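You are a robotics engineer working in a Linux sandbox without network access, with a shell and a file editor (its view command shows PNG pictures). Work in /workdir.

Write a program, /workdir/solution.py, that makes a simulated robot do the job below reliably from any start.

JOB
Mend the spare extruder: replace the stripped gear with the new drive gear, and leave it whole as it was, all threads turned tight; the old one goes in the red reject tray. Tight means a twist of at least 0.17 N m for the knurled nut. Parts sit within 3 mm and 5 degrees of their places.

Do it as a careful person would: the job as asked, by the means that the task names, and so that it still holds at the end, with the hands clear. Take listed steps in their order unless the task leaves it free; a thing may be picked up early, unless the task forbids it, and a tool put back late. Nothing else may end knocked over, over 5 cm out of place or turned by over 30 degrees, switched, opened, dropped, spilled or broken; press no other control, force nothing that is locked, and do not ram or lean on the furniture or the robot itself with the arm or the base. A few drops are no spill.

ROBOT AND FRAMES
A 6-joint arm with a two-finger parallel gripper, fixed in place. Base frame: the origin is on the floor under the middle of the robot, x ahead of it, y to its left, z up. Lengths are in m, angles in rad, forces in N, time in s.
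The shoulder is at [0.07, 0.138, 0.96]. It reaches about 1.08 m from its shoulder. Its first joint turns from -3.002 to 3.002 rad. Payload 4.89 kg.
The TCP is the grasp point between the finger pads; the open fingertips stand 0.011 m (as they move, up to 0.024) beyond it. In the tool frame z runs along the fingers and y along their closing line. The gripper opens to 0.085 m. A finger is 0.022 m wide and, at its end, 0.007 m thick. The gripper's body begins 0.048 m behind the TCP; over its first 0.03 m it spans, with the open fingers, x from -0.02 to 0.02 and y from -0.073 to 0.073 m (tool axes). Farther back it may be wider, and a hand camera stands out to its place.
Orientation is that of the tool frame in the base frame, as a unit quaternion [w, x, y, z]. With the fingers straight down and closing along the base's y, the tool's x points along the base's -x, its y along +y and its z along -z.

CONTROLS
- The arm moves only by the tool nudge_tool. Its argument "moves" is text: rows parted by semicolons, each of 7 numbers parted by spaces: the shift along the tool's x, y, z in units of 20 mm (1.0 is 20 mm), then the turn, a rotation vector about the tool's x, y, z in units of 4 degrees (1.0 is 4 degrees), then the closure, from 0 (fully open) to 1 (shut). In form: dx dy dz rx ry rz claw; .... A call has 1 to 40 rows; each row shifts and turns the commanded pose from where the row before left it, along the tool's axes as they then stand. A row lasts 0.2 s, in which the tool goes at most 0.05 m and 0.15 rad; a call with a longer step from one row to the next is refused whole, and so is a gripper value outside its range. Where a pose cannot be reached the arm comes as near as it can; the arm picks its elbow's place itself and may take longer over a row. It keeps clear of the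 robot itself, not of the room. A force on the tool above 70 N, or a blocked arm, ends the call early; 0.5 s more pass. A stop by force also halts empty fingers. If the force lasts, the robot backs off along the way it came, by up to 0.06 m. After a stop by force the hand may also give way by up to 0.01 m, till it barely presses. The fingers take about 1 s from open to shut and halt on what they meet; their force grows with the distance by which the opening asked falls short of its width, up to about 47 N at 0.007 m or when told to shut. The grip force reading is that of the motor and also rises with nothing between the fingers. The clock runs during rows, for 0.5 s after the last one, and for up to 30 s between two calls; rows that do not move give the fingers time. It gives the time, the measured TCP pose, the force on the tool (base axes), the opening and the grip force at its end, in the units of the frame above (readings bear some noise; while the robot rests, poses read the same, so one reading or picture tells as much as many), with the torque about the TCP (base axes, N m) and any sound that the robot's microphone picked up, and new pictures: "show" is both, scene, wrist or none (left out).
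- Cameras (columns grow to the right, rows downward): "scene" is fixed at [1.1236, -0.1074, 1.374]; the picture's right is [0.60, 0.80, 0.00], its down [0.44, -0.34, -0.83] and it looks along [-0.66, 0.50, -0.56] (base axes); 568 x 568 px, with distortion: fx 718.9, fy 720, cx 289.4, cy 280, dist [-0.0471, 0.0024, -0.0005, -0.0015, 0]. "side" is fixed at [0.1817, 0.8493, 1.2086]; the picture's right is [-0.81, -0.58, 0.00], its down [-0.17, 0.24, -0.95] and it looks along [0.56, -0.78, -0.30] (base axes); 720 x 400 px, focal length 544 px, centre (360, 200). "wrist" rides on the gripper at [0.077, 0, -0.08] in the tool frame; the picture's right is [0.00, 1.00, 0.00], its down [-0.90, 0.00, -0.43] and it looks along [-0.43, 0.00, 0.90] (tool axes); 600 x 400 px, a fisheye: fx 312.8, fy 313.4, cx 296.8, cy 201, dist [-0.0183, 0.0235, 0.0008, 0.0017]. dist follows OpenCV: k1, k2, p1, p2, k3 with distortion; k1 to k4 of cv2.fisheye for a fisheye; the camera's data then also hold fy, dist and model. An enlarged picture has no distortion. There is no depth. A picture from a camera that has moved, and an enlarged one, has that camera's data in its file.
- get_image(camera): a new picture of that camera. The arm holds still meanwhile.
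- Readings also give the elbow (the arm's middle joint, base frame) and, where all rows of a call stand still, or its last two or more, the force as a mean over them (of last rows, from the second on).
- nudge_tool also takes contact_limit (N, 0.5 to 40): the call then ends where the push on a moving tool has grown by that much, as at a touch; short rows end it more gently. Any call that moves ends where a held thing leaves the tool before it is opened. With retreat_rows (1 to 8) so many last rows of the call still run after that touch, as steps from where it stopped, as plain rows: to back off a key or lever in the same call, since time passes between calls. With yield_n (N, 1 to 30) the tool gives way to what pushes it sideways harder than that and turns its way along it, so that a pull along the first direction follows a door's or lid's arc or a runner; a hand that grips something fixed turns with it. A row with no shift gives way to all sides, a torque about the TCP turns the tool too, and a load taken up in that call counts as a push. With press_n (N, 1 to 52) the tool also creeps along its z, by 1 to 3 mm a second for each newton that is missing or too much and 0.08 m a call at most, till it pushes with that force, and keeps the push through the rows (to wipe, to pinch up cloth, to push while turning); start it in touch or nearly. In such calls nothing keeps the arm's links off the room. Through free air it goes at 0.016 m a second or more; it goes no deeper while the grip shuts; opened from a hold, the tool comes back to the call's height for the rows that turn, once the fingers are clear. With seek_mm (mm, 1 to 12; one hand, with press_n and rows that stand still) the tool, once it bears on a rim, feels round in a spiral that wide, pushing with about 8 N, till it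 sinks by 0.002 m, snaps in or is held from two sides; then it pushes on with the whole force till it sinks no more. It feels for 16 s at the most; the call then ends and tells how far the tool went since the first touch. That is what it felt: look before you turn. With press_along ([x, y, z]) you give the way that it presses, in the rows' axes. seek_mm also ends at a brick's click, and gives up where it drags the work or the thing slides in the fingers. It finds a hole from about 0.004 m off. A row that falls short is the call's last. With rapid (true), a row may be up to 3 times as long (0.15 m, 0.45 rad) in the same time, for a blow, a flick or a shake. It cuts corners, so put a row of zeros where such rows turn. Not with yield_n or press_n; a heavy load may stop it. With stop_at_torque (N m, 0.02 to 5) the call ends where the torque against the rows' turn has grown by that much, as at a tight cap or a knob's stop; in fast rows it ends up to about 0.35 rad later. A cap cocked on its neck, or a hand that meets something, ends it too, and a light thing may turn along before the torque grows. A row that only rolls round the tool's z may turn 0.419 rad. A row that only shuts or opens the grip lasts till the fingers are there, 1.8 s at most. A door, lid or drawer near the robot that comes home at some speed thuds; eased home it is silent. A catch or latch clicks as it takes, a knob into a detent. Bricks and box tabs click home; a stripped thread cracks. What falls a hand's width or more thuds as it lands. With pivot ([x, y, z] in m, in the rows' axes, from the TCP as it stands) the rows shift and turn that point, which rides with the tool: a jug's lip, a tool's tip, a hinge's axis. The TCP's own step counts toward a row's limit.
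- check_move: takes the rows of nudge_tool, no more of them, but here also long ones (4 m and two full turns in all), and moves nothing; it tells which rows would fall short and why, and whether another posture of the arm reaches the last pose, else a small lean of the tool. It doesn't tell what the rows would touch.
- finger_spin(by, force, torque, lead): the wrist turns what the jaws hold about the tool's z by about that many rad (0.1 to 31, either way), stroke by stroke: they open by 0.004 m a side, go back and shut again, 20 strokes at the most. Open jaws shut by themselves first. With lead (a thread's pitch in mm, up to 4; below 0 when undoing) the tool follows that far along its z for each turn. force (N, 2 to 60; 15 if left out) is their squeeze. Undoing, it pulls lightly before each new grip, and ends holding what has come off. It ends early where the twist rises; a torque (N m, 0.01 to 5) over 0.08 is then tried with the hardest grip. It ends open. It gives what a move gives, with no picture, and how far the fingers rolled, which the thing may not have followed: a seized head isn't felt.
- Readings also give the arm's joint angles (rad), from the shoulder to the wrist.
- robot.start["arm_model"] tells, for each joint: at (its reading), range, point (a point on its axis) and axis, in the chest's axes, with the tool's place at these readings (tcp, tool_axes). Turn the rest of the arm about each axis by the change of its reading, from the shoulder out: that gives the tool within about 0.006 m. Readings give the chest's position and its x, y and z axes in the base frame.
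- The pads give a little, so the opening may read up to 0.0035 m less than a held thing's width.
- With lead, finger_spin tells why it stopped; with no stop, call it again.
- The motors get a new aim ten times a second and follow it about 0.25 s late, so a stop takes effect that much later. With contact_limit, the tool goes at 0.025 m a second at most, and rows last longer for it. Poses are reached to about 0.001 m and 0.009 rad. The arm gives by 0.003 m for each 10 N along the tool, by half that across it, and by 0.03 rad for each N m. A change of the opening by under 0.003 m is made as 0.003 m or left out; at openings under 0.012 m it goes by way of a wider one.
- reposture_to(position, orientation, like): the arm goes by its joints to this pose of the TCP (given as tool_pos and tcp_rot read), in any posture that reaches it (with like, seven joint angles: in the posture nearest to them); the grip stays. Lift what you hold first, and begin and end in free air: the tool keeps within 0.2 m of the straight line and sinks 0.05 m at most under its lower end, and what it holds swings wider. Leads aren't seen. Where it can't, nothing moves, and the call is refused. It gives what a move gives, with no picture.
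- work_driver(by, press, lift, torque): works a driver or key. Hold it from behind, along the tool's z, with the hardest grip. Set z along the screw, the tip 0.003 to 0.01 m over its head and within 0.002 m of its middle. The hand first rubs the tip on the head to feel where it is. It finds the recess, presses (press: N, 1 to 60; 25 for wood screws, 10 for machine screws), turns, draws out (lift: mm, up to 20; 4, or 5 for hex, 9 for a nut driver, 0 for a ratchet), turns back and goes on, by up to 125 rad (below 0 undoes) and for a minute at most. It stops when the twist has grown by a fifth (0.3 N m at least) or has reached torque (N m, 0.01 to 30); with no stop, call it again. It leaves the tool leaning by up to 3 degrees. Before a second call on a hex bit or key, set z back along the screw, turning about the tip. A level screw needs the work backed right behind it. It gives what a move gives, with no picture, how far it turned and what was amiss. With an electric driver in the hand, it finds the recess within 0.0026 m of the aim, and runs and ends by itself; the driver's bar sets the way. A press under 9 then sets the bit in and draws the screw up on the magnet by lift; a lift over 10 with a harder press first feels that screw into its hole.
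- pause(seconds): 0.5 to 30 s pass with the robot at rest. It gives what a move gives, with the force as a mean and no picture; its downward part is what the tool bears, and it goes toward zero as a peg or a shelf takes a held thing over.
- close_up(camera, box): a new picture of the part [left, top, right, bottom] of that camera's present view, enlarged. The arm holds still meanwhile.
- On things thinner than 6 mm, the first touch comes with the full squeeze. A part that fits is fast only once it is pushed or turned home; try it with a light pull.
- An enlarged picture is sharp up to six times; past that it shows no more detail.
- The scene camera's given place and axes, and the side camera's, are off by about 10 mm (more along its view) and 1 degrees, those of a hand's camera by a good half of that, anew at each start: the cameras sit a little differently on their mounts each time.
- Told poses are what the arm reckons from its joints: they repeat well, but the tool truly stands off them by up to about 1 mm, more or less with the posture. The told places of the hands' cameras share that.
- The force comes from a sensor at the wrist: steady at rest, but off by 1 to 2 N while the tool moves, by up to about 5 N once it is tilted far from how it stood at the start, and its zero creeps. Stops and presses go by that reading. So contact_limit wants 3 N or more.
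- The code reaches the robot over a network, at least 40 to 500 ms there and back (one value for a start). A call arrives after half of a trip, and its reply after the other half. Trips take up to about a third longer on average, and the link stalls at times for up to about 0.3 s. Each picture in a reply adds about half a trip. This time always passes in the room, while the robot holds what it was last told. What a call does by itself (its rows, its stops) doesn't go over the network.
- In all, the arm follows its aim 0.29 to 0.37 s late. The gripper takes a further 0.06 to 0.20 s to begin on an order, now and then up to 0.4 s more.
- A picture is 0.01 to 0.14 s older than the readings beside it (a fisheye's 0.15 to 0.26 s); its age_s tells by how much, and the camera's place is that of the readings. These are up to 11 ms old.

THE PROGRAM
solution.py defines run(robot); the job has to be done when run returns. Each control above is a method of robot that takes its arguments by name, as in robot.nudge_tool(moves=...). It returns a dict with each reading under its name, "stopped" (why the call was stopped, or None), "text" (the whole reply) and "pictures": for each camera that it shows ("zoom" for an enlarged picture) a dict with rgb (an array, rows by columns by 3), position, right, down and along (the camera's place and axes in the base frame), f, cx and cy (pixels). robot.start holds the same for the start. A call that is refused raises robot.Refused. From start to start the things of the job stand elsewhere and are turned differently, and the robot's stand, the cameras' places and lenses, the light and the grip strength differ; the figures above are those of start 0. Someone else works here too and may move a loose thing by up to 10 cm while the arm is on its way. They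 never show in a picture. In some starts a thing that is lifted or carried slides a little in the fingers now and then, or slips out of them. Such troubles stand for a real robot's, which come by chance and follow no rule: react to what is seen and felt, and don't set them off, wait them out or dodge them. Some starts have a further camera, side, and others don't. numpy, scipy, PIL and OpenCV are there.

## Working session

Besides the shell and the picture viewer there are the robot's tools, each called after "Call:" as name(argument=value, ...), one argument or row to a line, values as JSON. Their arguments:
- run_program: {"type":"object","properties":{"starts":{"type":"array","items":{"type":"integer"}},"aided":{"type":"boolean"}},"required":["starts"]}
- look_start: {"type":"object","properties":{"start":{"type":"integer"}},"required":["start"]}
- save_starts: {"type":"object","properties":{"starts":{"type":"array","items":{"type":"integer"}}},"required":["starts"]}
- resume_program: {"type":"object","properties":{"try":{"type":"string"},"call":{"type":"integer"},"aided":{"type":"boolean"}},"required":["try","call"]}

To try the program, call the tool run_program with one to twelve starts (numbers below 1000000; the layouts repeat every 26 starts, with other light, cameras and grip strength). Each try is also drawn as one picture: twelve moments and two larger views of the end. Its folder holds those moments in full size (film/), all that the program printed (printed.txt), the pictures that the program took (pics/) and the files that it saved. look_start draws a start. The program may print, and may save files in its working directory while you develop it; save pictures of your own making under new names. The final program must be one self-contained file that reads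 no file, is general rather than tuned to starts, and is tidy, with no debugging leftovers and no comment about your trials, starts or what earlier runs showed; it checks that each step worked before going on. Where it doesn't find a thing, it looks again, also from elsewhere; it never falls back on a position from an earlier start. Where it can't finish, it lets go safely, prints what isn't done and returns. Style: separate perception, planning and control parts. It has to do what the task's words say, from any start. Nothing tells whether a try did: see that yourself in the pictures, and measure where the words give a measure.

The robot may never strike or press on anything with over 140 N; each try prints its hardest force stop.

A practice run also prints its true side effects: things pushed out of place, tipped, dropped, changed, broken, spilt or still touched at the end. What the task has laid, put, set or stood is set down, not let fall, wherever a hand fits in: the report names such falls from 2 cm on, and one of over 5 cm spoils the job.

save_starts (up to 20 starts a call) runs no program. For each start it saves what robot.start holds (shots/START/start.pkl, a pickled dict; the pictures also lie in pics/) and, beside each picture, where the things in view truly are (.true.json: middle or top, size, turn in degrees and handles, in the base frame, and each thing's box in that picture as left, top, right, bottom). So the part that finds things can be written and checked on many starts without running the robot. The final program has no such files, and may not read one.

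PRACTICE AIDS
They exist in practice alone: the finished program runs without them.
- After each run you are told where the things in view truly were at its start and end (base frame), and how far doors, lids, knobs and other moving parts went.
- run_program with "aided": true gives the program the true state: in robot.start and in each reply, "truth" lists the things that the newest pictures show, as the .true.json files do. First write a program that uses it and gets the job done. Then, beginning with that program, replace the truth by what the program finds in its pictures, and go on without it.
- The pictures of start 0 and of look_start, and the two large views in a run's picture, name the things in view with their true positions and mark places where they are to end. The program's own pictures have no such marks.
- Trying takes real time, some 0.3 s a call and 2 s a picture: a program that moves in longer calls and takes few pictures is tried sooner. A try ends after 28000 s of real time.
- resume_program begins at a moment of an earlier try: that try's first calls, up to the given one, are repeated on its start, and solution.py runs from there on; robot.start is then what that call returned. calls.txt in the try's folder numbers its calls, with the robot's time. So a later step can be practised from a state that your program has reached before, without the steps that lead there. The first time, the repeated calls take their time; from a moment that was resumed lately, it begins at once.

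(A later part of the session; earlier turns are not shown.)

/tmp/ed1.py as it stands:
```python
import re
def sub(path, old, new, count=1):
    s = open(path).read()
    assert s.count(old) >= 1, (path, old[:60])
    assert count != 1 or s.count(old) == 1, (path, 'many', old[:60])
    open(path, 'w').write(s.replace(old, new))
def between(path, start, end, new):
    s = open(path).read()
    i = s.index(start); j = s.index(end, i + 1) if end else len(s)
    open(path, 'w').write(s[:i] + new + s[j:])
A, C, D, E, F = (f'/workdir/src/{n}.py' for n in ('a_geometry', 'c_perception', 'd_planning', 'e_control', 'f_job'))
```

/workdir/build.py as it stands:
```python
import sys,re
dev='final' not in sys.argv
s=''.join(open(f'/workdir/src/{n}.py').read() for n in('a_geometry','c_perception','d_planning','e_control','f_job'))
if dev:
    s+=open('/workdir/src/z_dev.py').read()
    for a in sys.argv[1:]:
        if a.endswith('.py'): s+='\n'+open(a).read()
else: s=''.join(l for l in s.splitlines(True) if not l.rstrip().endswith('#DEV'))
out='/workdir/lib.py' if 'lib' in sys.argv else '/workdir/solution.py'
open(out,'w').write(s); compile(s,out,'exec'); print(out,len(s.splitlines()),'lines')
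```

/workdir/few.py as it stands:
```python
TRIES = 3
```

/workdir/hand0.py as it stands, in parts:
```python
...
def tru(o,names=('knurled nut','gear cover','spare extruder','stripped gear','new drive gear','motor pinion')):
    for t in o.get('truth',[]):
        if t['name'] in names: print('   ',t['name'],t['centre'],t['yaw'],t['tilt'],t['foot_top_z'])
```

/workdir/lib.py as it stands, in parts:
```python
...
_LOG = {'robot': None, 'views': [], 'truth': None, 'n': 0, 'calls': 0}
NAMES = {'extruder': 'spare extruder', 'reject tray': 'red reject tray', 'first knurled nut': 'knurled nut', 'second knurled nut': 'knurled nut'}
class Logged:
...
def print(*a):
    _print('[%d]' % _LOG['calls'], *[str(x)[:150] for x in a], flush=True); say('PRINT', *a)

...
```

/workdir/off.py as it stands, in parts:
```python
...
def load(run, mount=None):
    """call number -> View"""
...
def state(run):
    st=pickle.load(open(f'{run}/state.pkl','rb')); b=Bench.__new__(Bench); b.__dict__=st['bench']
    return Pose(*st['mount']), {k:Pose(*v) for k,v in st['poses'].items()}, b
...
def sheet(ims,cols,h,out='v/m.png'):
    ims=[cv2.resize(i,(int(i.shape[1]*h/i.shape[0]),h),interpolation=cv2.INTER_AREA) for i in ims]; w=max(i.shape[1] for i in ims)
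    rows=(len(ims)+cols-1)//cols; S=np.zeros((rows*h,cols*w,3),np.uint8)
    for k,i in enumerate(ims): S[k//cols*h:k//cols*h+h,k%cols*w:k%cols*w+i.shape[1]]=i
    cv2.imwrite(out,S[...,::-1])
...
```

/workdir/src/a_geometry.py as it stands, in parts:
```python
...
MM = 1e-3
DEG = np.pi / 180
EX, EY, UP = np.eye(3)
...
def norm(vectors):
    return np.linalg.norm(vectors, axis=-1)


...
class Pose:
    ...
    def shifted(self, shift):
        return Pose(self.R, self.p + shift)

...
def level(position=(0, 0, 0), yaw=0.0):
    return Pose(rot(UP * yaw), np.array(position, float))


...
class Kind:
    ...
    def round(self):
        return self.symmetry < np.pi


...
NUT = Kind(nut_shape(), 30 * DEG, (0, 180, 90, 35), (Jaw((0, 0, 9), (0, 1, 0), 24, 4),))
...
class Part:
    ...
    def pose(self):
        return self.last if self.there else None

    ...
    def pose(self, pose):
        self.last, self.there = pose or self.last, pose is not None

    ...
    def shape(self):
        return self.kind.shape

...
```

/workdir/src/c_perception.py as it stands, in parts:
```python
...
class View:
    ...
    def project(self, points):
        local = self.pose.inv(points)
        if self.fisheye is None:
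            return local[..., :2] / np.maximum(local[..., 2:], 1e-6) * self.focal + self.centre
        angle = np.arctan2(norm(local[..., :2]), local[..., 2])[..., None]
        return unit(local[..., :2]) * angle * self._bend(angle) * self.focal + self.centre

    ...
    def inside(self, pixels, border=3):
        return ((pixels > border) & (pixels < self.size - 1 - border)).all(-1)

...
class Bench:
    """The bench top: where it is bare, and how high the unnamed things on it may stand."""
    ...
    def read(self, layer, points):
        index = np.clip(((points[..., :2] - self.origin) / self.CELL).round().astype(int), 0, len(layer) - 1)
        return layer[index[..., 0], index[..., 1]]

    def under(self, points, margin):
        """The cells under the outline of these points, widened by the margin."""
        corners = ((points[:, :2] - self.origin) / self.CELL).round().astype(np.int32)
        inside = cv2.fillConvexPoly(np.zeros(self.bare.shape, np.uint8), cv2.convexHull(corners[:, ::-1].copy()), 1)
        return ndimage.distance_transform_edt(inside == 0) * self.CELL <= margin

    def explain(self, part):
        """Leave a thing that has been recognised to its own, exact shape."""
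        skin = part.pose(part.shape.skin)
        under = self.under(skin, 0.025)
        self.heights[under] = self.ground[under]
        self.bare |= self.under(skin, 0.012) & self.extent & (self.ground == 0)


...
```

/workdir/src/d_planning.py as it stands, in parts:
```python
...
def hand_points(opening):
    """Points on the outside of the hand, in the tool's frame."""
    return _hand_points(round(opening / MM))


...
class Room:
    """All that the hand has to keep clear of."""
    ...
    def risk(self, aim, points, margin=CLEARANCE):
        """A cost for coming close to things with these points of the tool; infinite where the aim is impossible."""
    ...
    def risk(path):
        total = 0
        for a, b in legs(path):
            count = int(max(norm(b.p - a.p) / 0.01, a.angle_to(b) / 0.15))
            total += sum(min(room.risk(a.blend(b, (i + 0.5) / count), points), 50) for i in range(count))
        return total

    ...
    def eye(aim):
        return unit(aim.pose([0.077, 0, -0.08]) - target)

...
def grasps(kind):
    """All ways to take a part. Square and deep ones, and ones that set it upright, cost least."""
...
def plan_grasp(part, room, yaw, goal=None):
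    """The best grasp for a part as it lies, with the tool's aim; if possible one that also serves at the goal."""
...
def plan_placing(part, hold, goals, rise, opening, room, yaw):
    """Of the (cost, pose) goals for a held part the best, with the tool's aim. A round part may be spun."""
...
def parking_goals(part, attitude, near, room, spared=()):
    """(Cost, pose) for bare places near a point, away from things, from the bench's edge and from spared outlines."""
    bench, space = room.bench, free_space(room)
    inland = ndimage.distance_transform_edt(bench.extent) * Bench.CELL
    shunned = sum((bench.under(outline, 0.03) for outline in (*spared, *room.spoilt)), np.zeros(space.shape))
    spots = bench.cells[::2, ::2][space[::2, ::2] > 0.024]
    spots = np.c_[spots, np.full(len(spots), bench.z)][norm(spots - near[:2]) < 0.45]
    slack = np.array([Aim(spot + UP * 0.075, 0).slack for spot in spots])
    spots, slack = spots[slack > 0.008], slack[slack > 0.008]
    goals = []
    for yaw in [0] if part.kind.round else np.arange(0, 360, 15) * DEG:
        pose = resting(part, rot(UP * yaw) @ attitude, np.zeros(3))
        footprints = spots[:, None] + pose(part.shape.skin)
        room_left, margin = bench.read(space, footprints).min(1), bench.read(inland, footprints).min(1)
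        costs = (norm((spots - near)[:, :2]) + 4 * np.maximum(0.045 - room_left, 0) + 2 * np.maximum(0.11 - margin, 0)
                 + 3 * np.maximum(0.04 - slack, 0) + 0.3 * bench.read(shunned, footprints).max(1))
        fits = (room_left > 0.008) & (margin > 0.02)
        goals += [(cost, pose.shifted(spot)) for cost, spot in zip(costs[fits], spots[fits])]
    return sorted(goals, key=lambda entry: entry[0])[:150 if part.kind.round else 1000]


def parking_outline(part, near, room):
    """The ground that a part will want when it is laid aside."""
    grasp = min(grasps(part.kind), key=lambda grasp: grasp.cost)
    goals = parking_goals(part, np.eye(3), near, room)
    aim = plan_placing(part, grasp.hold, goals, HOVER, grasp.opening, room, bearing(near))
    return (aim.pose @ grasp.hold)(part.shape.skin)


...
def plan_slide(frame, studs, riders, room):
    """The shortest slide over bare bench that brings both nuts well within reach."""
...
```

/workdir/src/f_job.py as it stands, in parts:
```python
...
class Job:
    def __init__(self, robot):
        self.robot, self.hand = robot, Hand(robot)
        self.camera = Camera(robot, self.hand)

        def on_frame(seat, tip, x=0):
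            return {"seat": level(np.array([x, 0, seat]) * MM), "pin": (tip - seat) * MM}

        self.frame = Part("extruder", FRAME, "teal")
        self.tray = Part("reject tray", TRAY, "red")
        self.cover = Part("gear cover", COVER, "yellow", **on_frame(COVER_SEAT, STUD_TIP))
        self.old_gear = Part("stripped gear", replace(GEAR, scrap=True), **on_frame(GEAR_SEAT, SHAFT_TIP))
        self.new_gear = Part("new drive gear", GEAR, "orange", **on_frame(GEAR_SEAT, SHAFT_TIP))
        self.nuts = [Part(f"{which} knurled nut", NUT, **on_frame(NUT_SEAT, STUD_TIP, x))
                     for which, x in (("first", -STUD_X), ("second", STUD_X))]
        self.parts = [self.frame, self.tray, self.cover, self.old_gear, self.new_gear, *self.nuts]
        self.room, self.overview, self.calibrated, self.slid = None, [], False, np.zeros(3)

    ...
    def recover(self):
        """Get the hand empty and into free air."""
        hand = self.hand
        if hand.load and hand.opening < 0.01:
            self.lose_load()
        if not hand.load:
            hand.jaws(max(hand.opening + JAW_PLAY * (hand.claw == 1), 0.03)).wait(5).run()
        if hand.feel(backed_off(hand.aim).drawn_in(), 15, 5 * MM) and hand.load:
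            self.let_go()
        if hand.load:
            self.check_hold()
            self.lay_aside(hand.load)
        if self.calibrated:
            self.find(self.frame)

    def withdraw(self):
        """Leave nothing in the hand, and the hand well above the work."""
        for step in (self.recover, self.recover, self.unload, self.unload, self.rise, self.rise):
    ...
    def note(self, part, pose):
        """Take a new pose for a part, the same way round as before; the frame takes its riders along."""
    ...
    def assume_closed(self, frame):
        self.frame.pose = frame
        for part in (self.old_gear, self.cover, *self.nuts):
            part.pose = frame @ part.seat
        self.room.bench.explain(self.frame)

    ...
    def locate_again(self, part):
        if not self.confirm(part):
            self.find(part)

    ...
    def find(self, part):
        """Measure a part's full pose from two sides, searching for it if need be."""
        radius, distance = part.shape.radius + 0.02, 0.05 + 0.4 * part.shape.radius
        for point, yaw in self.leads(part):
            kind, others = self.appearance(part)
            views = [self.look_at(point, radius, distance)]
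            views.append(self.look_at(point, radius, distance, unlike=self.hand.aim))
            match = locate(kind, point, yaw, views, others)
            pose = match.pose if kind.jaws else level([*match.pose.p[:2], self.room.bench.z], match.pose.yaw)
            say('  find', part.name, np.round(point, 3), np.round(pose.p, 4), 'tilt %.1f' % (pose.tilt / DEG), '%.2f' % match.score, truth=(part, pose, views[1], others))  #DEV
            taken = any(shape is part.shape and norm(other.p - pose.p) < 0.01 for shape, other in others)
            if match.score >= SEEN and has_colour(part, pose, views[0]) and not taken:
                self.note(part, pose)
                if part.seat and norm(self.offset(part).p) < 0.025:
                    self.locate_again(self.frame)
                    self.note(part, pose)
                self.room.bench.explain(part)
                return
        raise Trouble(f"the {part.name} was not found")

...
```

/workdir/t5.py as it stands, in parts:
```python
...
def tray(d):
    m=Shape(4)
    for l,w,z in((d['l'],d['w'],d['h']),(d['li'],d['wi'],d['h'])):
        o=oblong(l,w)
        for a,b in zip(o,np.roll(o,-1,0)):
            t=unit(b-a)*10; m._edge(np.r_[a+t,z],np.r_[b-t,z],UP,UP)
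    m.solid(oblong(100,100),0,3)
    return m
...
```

```bash
cd /workdir; cat > /tmp/e3.py <<'E'
exec(open('/tmp/ed1.py').read())
sub(F,'''        if self.calibrated:
            self.find(self.frame)
''','''        if self.calibrated:
            before = self.frame.pose.p
            self.find(self.frame)
            self.slid += self.frame.pose.p - before
''')
sub(F,'''        self.locate_again(self.frame)

    def bring_near''','''        before = self.frame.pose.p
        self.locate_again(self.frame)
        self.slid += self.frame.pose.p - before

    def bring_near''')
E
python3 /tmp/e3.py; python3 build.py lib; cat > t14.py <<'E'
from off import *
import warnings; warnings.simplefilter('ignore')
ims=[]
for run in sys.argv[2:]:
    run='runs/'+run; mount,poses,b0=state(run); V=load(run,mount)
    w=[c for c,k in zip(V.calls,V.cams) if k=='wrist'][:6]; views=[V[c] for c in w]
    T={}
    for c in V.calls[:24]:
        for t in V[c].truth or []:
            if 'centre' in t: T.setdefault(t['name'],t)
    def tp(n,z=0.82): return level([*T[n]['centre'][:2],z],T[n]['yaw']*DEG)
    job=Job.__new__(Job)
    class R: pass
    lib.Hand=lambda r:type('H',(),{'load':None})(); lib.Camera=lambda *a:None
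    job=Job(None); frame=tp('gear cover')
    t=time.time(); b=Bench(views,frame.p); job.room=room=Room(b,job.parts); job.assume_closed(frame); t0=time.time()-t
    job.tray.pose=tp('red reject tray'); job.new_gear.pose=tp('new drive gear',T['new drive gear']['foot_top_z'][0]); b.explain(job.tray); b.explain(job.new_gear)
    shift=plan_slide(job.frame,[n.seat for n in job.nuts],job.riders,room)
    if shift is not None: job.note(job.frame,frame.shifted(shift))
    out=[]; t=time.time()
    try:
        for part in (*job.nuts,job.cover):
            if part is job.cover: g,_=plan_grasp(part,room,0,job.frame.pose@part.seat)
            else: g=min(grasps(NUT),key=lambda g:g.cost)
            part.pose=None; job.hand.load=part
            spared=[parking_outline(job.cover,job.frame.pose.p,room)] if job.cover_due else []
            aim=plan_placing(part,g.hold,parking_goals(part,np.eye(3),job.frame.pose(part.seat.p),room,spared),0.022,g.opening,room,0)
            part.pose=aim.pose@g.hold; job.hand.load=None
            out.append('risk %.2f slack %.0f d %.0f'%(room.risk(aim.shifted(UP*MM),hand_points(g.opening),2*MM),aim.slack/MM,norm(part.pose.p-frame.p)/MM))
        for part in (job.cover,*job.nuts):
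            g,aim=plan_grasp(part,room,0,None if part.kind.round else job.frame.pose@part.seat); out.append('g %.2f'%g.cost)
    except Trouble as e: out.append(str(e))
    print(run[-2:],'%.1f %.1f'%(t0,time.time()-t),None if shift is None else np.round(shift[:2]/MM),*out,sep=' | ')
    A=[]
    for v in views:
        px=v.project(np.dstack([b.cells,np.full(b.bare.shape,b.z)])).astype(np.float32)
        A.append(np.where(v.inside(px)[...,None],cv2.remap(v.rgb,px,None,cv2.INTER_LINEAR),np.nan))
    im=np.nan_to_num(np.nanmedian(np.array(A),0)).astype(np.uint8); K=3; im=cv2.resize(im,None,fx=K,fy=K)
    def draw(m,col,th=1):
        cs=cv2.findContours(cv2.resize(m.astype(np.uint8),None,fx=K,fy=K,interpolation=0),cv2.RETR_LIST,cv2.CHAIN_APPROX_NONE)[0]; cv2.drawContours(im,cs,-1,col,th)
    draw(b.bare,(0,255,0)); draw(b.heights>0.1,(255,0,255))
    for p in room.placed: draw(b.under(p.pose(p.shape.skin),0),(0,0,0),2)
    im=np.ascontiguousarray(im[::-1,::-1][130:-110,80:-140]); cv2.putText(im,run[-2:],(5,22),0,0.7,(255,255,0),2); ims.append(im)
sheet(ims,5,380,sys.argv[1])
E
(python3 t14.py v/m.png $(cd runs; ls -d 023_* ; ls -d 028_start{52,59,64}) > /tmp/o1 2>&1 &  python3 t14.py v/m2.png $(cd runs; ls -d 024_*; ls -d 028_start{69,71,77}) > /tmp/o2 2>&1; wait); cat /tmp/o1 /tmp/o2
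```

```text
/workdir/lib.py 2089 lines
t0 | 2.6 2.5 | None | risk 0.00 slack 79 d 151 | risk 0.00 slack 78 d 208 | risk 0.00 slack 46 d 136 | g 0.00 | g 0.00 | g 0.00
t1 | 2.5 1.1 | None | risk 0.00 slack 227 d 148 | risk 0.00 slack 97 d 130 | risk 0.00 slack 55 d 126 | g 0.00 | g 0.00 | g 0.00
10 | 2.5 1.1 | [-20.  -0.] | risk 0.00 slack 134 d 361 | risk 0.00 slack 35 d 139 | risk 0.00 slack 83 d 300 | g 0.00 | g 0.00 | g 0.00
11 | 2.5 1.4 | None | risk 0.00 slack 202 d 144 | risk 0.00 slack 48 d 124 | risk 0.00 slack 48 d 188 | g 0.00 | g 0.00 | g 0.00
12 | 2.6 0.8 | [-35.   0.] | risk 0.00 slack 178 d 202 | risk 0.00 slack 21 d 130 | risk 0.00 slack 56 d 202 | g 0.00 | g 0.00 | g 0.00
t2 | 2.5 1.2 | None | risk 0.00 slack 50 d 158 | risk 0.00 slack 78 d 125 | risk 0.00 slack 124 d 139 | g 0.00 | g 0.00 | g 0.00
t3 | 2.6 1.0 | None | risk 0.00 slack 125 d 128 | risk 0.00 slack 21 d 148 | risk 0.00 slack 125 d 377 | g 0.00 | g 0.00 | g 0.00
t4 | 2.5 1.4 | None | risk 0.00 slack 259 d 139 | risk 0.00 slack 206 d 130 | risk 0.00 slack 97 d 166 | g 0.00 | g 0.00 | g 0.00
t5 | 2.4 1.2 | None | risk 0.00 slack 264 d 150 | risk 0.00 slack 97 d 156 | risk 0.00 slack 136 d 140 | g 0.00 | g 0.00 | g 0.00
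t6 | 2.3 1.7 | None | risk 0.00 slack 84 d 175 | risk 0.00 slack 34 d 161 | risk 0.00 slack 165 d 163 | g 0.00 | g 0.00 | g 0.00
t7 | 2.4 1.0 | [-55.  -6.] | risk 0.00 slack 218 d 202 | risk 0.00 slack 50 d 130 | risk 0.00 slack 44 d 153 | g 0.00 | g 0.00 | g 0.00
t8 | 2.5 1.2 | None | risk 0.00 slack 206 d 130 | risk 0.00 slack 79 d 146 | risk 0.00 slack 74 d 149 | g 0.00 | g 0.00 | g 0.00
52 | 2.5 1.3 | None | risk 0.00 slack 75 d 143 | risk 0.00 slack 67 d 206 | risk 0.00 slack 59 d 130 | g 0.00 | g 0.00 | g 0.00
59 | 2.6 1.1 | [-55.  -6.] | risk 0.00 slack 218 d 202 | risk 0.00 slack 50 d 130 | risk 0.00 slack 44 d 153 | g 0.00 | g 0.00 | g 0.00
64 | 2.7 0.9 | [-39.   7.] | risk 0.00 slack 158 d 213 | risk 0.00 slack 21 d 130 | risk 0.00 slack 43 d 209 | g 0.00 | g 0.00 | g 0.00
13 | 2.5 2.2 | None | risk 0.00 slack 174 d 175 | risk 0.00 slack 46 d 164 | risk 0.00 slack 50 d 112 | g 0.00 | g 0.00 | g 0.00
14 | 2.5 1.0 | None | risk 0.00 slack 78 d 131 | risk 0.00 slack 46 d 152 | risk 0.00 slack 62 d 202 | g 0.00 | g 0.00 | g 0.00
15 | 2.6 1.2 | None | risk 0.00 slack 190 d 134 | risk 0.00 slack 47 d 157 | risk 0.00 slack 44 d 130 | g 0.00 | g 0.00 | g 0.00
16 | 2.6 1.0 | None | risk 0.00 slack 186 d 189 | risk 0.00 slack 53 d 148 | risk 0.00 slack 104 d 130 | g 0.00 | g 0.00 | g 0.00
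17 | 2.5 1.1 | None | risk 0.00 slack 184 d 120 | risk 0.00 slack 49 d 150 | risk 0.00 slack 57 d 191 | g 0.00 | g 0.00 | g 0.00
18 | 2.5 1.4 | None | risk 0.00 slack 99 d 126 | risk 0.00 slack 50 d 133 | risk 0.00 slack 61 d 175 | g 0.00 | g 0.00 | g 0.00
19 | 2.5 0.9 | [-29.  -6.] | risk 0.00 slack 91 d 142 | risk 0.00 slack 28 d 142 | risk 0.00 slack 48 d 215 | g 0.00 | g 0.00 | g 0.00
20 | 2.4 1.2 | None | risk 0.00 slack 213 d 120 | risk 0.00 slack 76 d 163 | risk 0.00 slack 54 d 120 | g 0.00 | g 0.00 | g 0.00
21 | 2.5 1.3 | None | risk 0.00 slack 174 d 130 | risk 0.00 slack 123 d 156 | risk 0.00 slack 62 d 128 | g 0.00 | g 0.00 | g 0.00
22 | 2.4 1.2 | None | risk 0.00 slack 141 d 130 | risk 0.00 slack 108 d 149 | risk 0.00 slack 44 d 128 | g 0.00 | g 0.00 | g 0.00
23 | 2.4 1.3 | None | risk 0.00 slack 128 d 122 | risk 0.00 slack 51 d 216 | risk 0.00 slack 47 d 156 | g 0.00 | g 0.00 | g 0.00
24 | 2.4 1.2 | [-60.  -4.] | risk 0.00 slack 195 d 171 | risk 0.00 slack 33 d 114 | risk 0.00 slack 50 d 140 | g 0.00 | g 0.00 | g 0.00
69 | 2.4 1.1 | None | risk 0.01 slack 54 d 92 | risk 0.00 slack 49 d 142 | risk 0.00 slack 130 d 146 | g 0.00 | g 0.00 | g 0.00
71 | 2.6 0.9 | [-29.  -6.] | risk 0.00 slack 65 d 201 | risk 0.00 slack 28 d 142 | risk 0.00 slack 47 d 139 | g 0.00 | g 0.00 | g 0.00
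77 | 2.7 1.1 | None | risk 0.00 slack 188 d 143 | risk 0.00 slack 124 d 136 | risk 0.00 slack 63 d 157 | g 0.00 | g 0.00 | g 0.00
```

View /workdir/v/m.png

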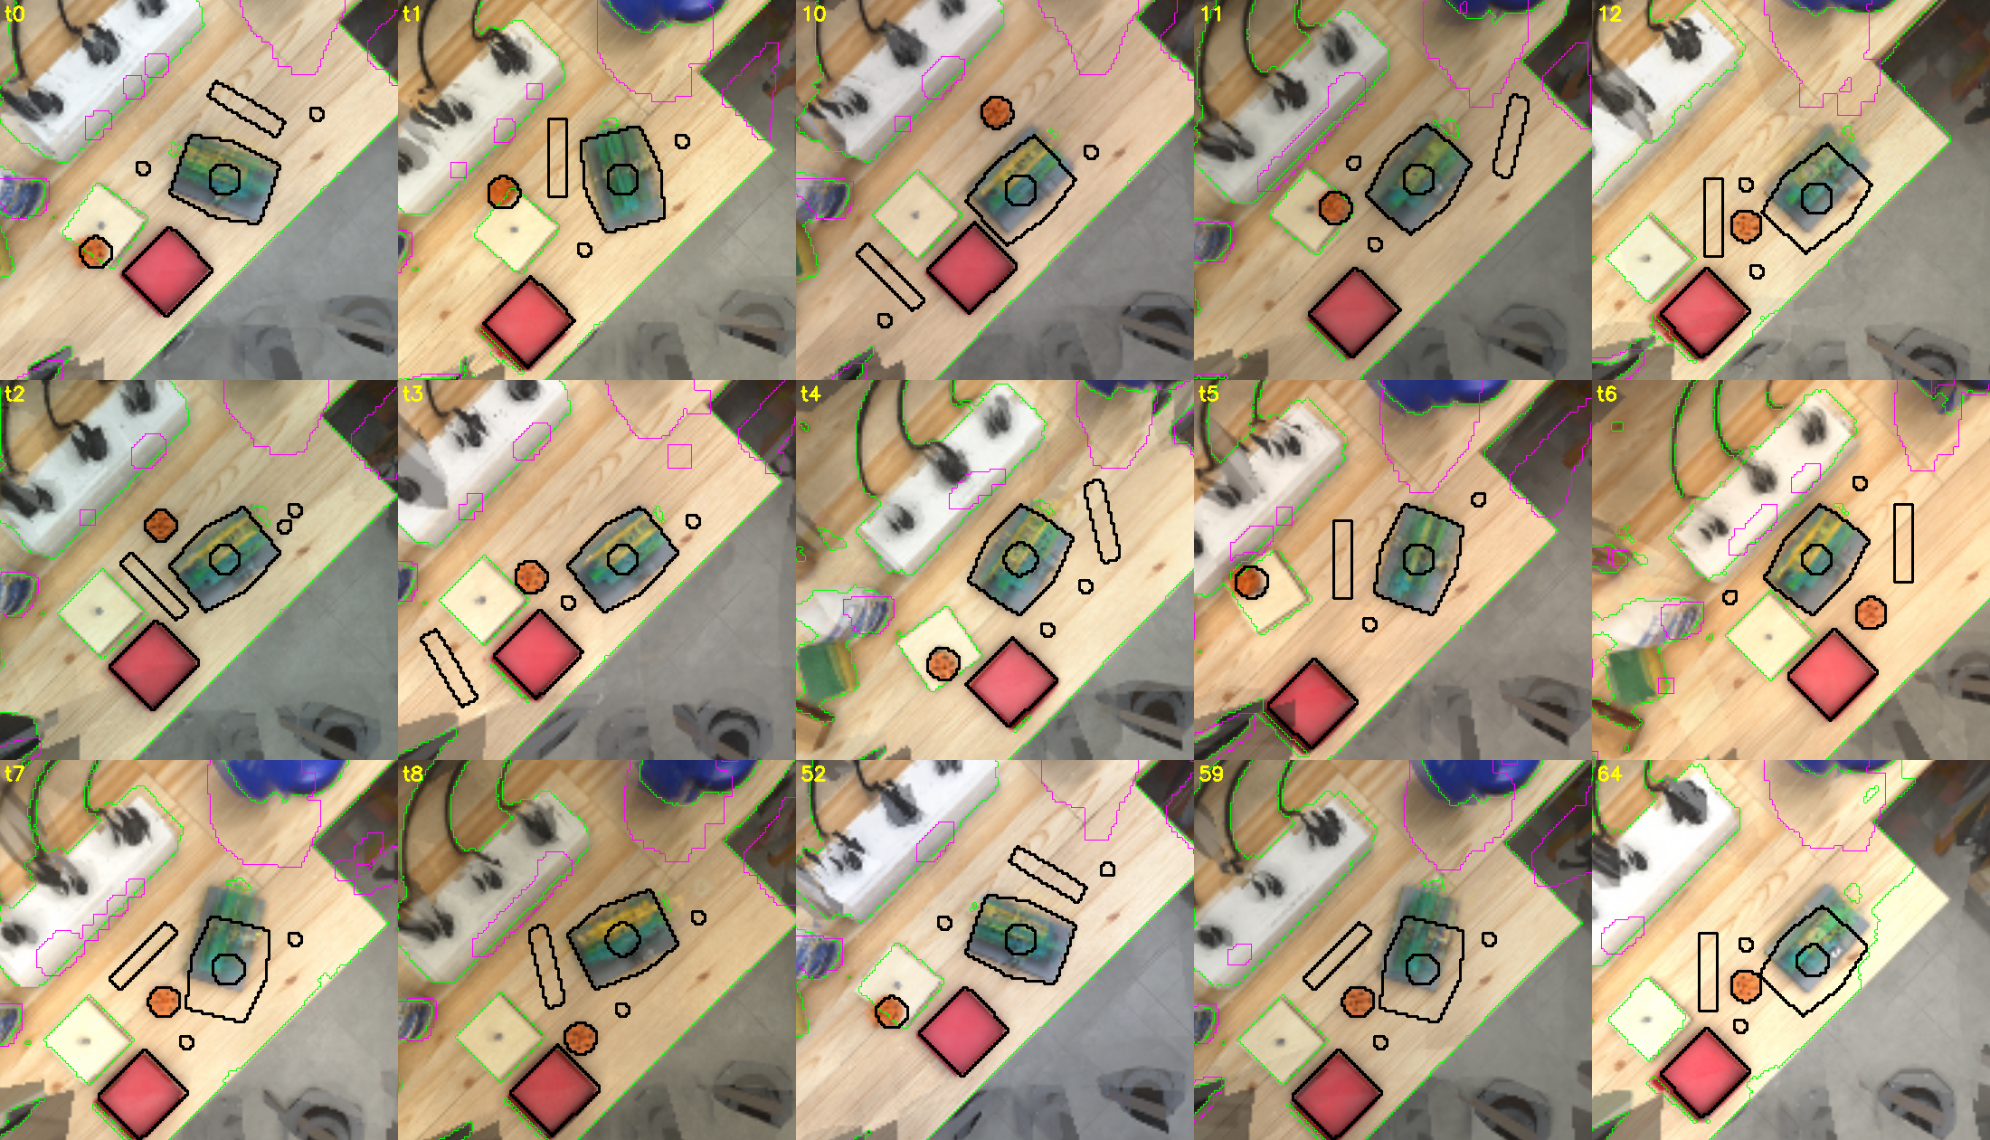

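View /workdir/v/m2.png

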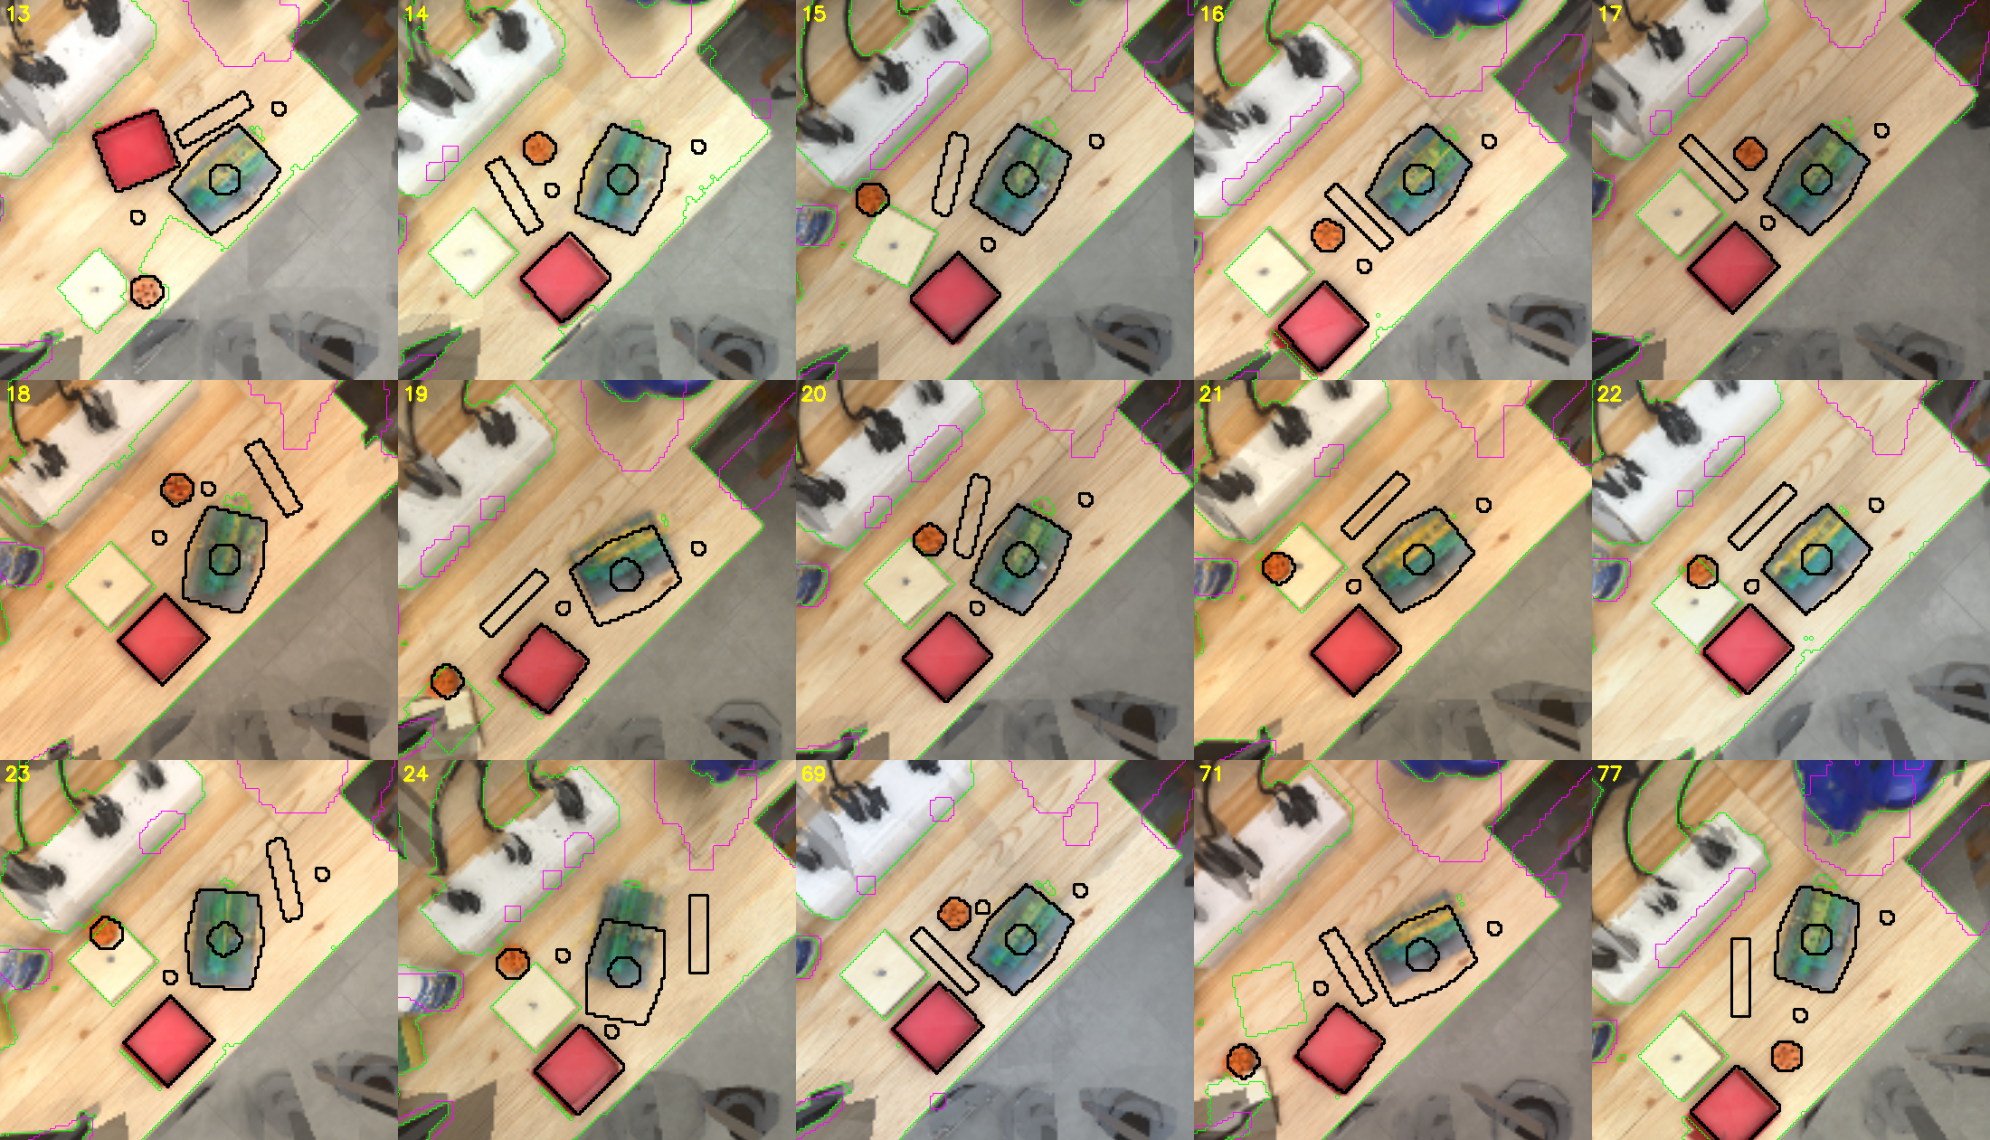

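```bash
cd /workdir; cat > /tmp/e4.py <<'E'
exec(open('/tmp/ed1.py').read())
sub(D,'''        costs = (norm((spots - near)[:, :2]) + 4 * np.maximum(0.045 - room_left, 0) + 2 * np.maximum(0.11 - margin, 0)
                 + 3 * np.maximum(0.04 - slack, 0) + 0.3 * bench.read(shunned, footprints).max(1))
''','''        costs = (norm((spots - near)[:, :2]) + 140 * np.maximum(0.055 - room_left, 0) ** 2
                 + 2 * np.maximum(0.11 - margin, 0) + 3 * np.maximum(0.04 - slack, 0)
                 + 0.3 * bench.read(shunned, footprints).max(1))
''')
E
python3 /tmp/e4.py; python3 build.py lib; python3 build.py few.py; python3 t14.py v/m.png 023_start2 024_start13 028_start69 024_start24 023_start12 | cut -c1-150
```

```text
/workdir/lib.py 2090 lines
/workdir/solution.py 2092 lines
t2 | 2.6 2.3 | None | risk 0.00 slack 201 d 130 | risk 0.00 slack 50 d 158 | risk 0.00 slack 84 d 161 | g 0.00 | g 0.00 | g 0.00
13 | 2.6 1.0 | None | risk 0.00 slack 174 d 197 | risk 0.00 slack 47 d 170 | risk 0.00 slack 22 d 140 | g 0.00 | g 0.00 | g 0.00
69 | 2.6 1.1 | None | risk 0.00 slack 183 d 120 | risk 0.00 slack 49 d 142 | risk 0.00 slack 56 d 191 | g 0.00 | g 0.00 | g 0.00
24 | 2.7 1.2 | [-60.  -4.] | risk 0.00 slack 33 d 114 | risk 0.00 slack 52 d 200 | risk 0.00 slack 49 d 130 | g 0.00 | g 0.00 | g 0.00
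12 | 2.6 0.9 | [-35.   0.] | risk 0.00 slack 179 d 179 | risk 0.00 slack 158 d 213 | risk 0.00 slack 23 d 182 | g 0.00 | g 0.00 | g 0.00
```

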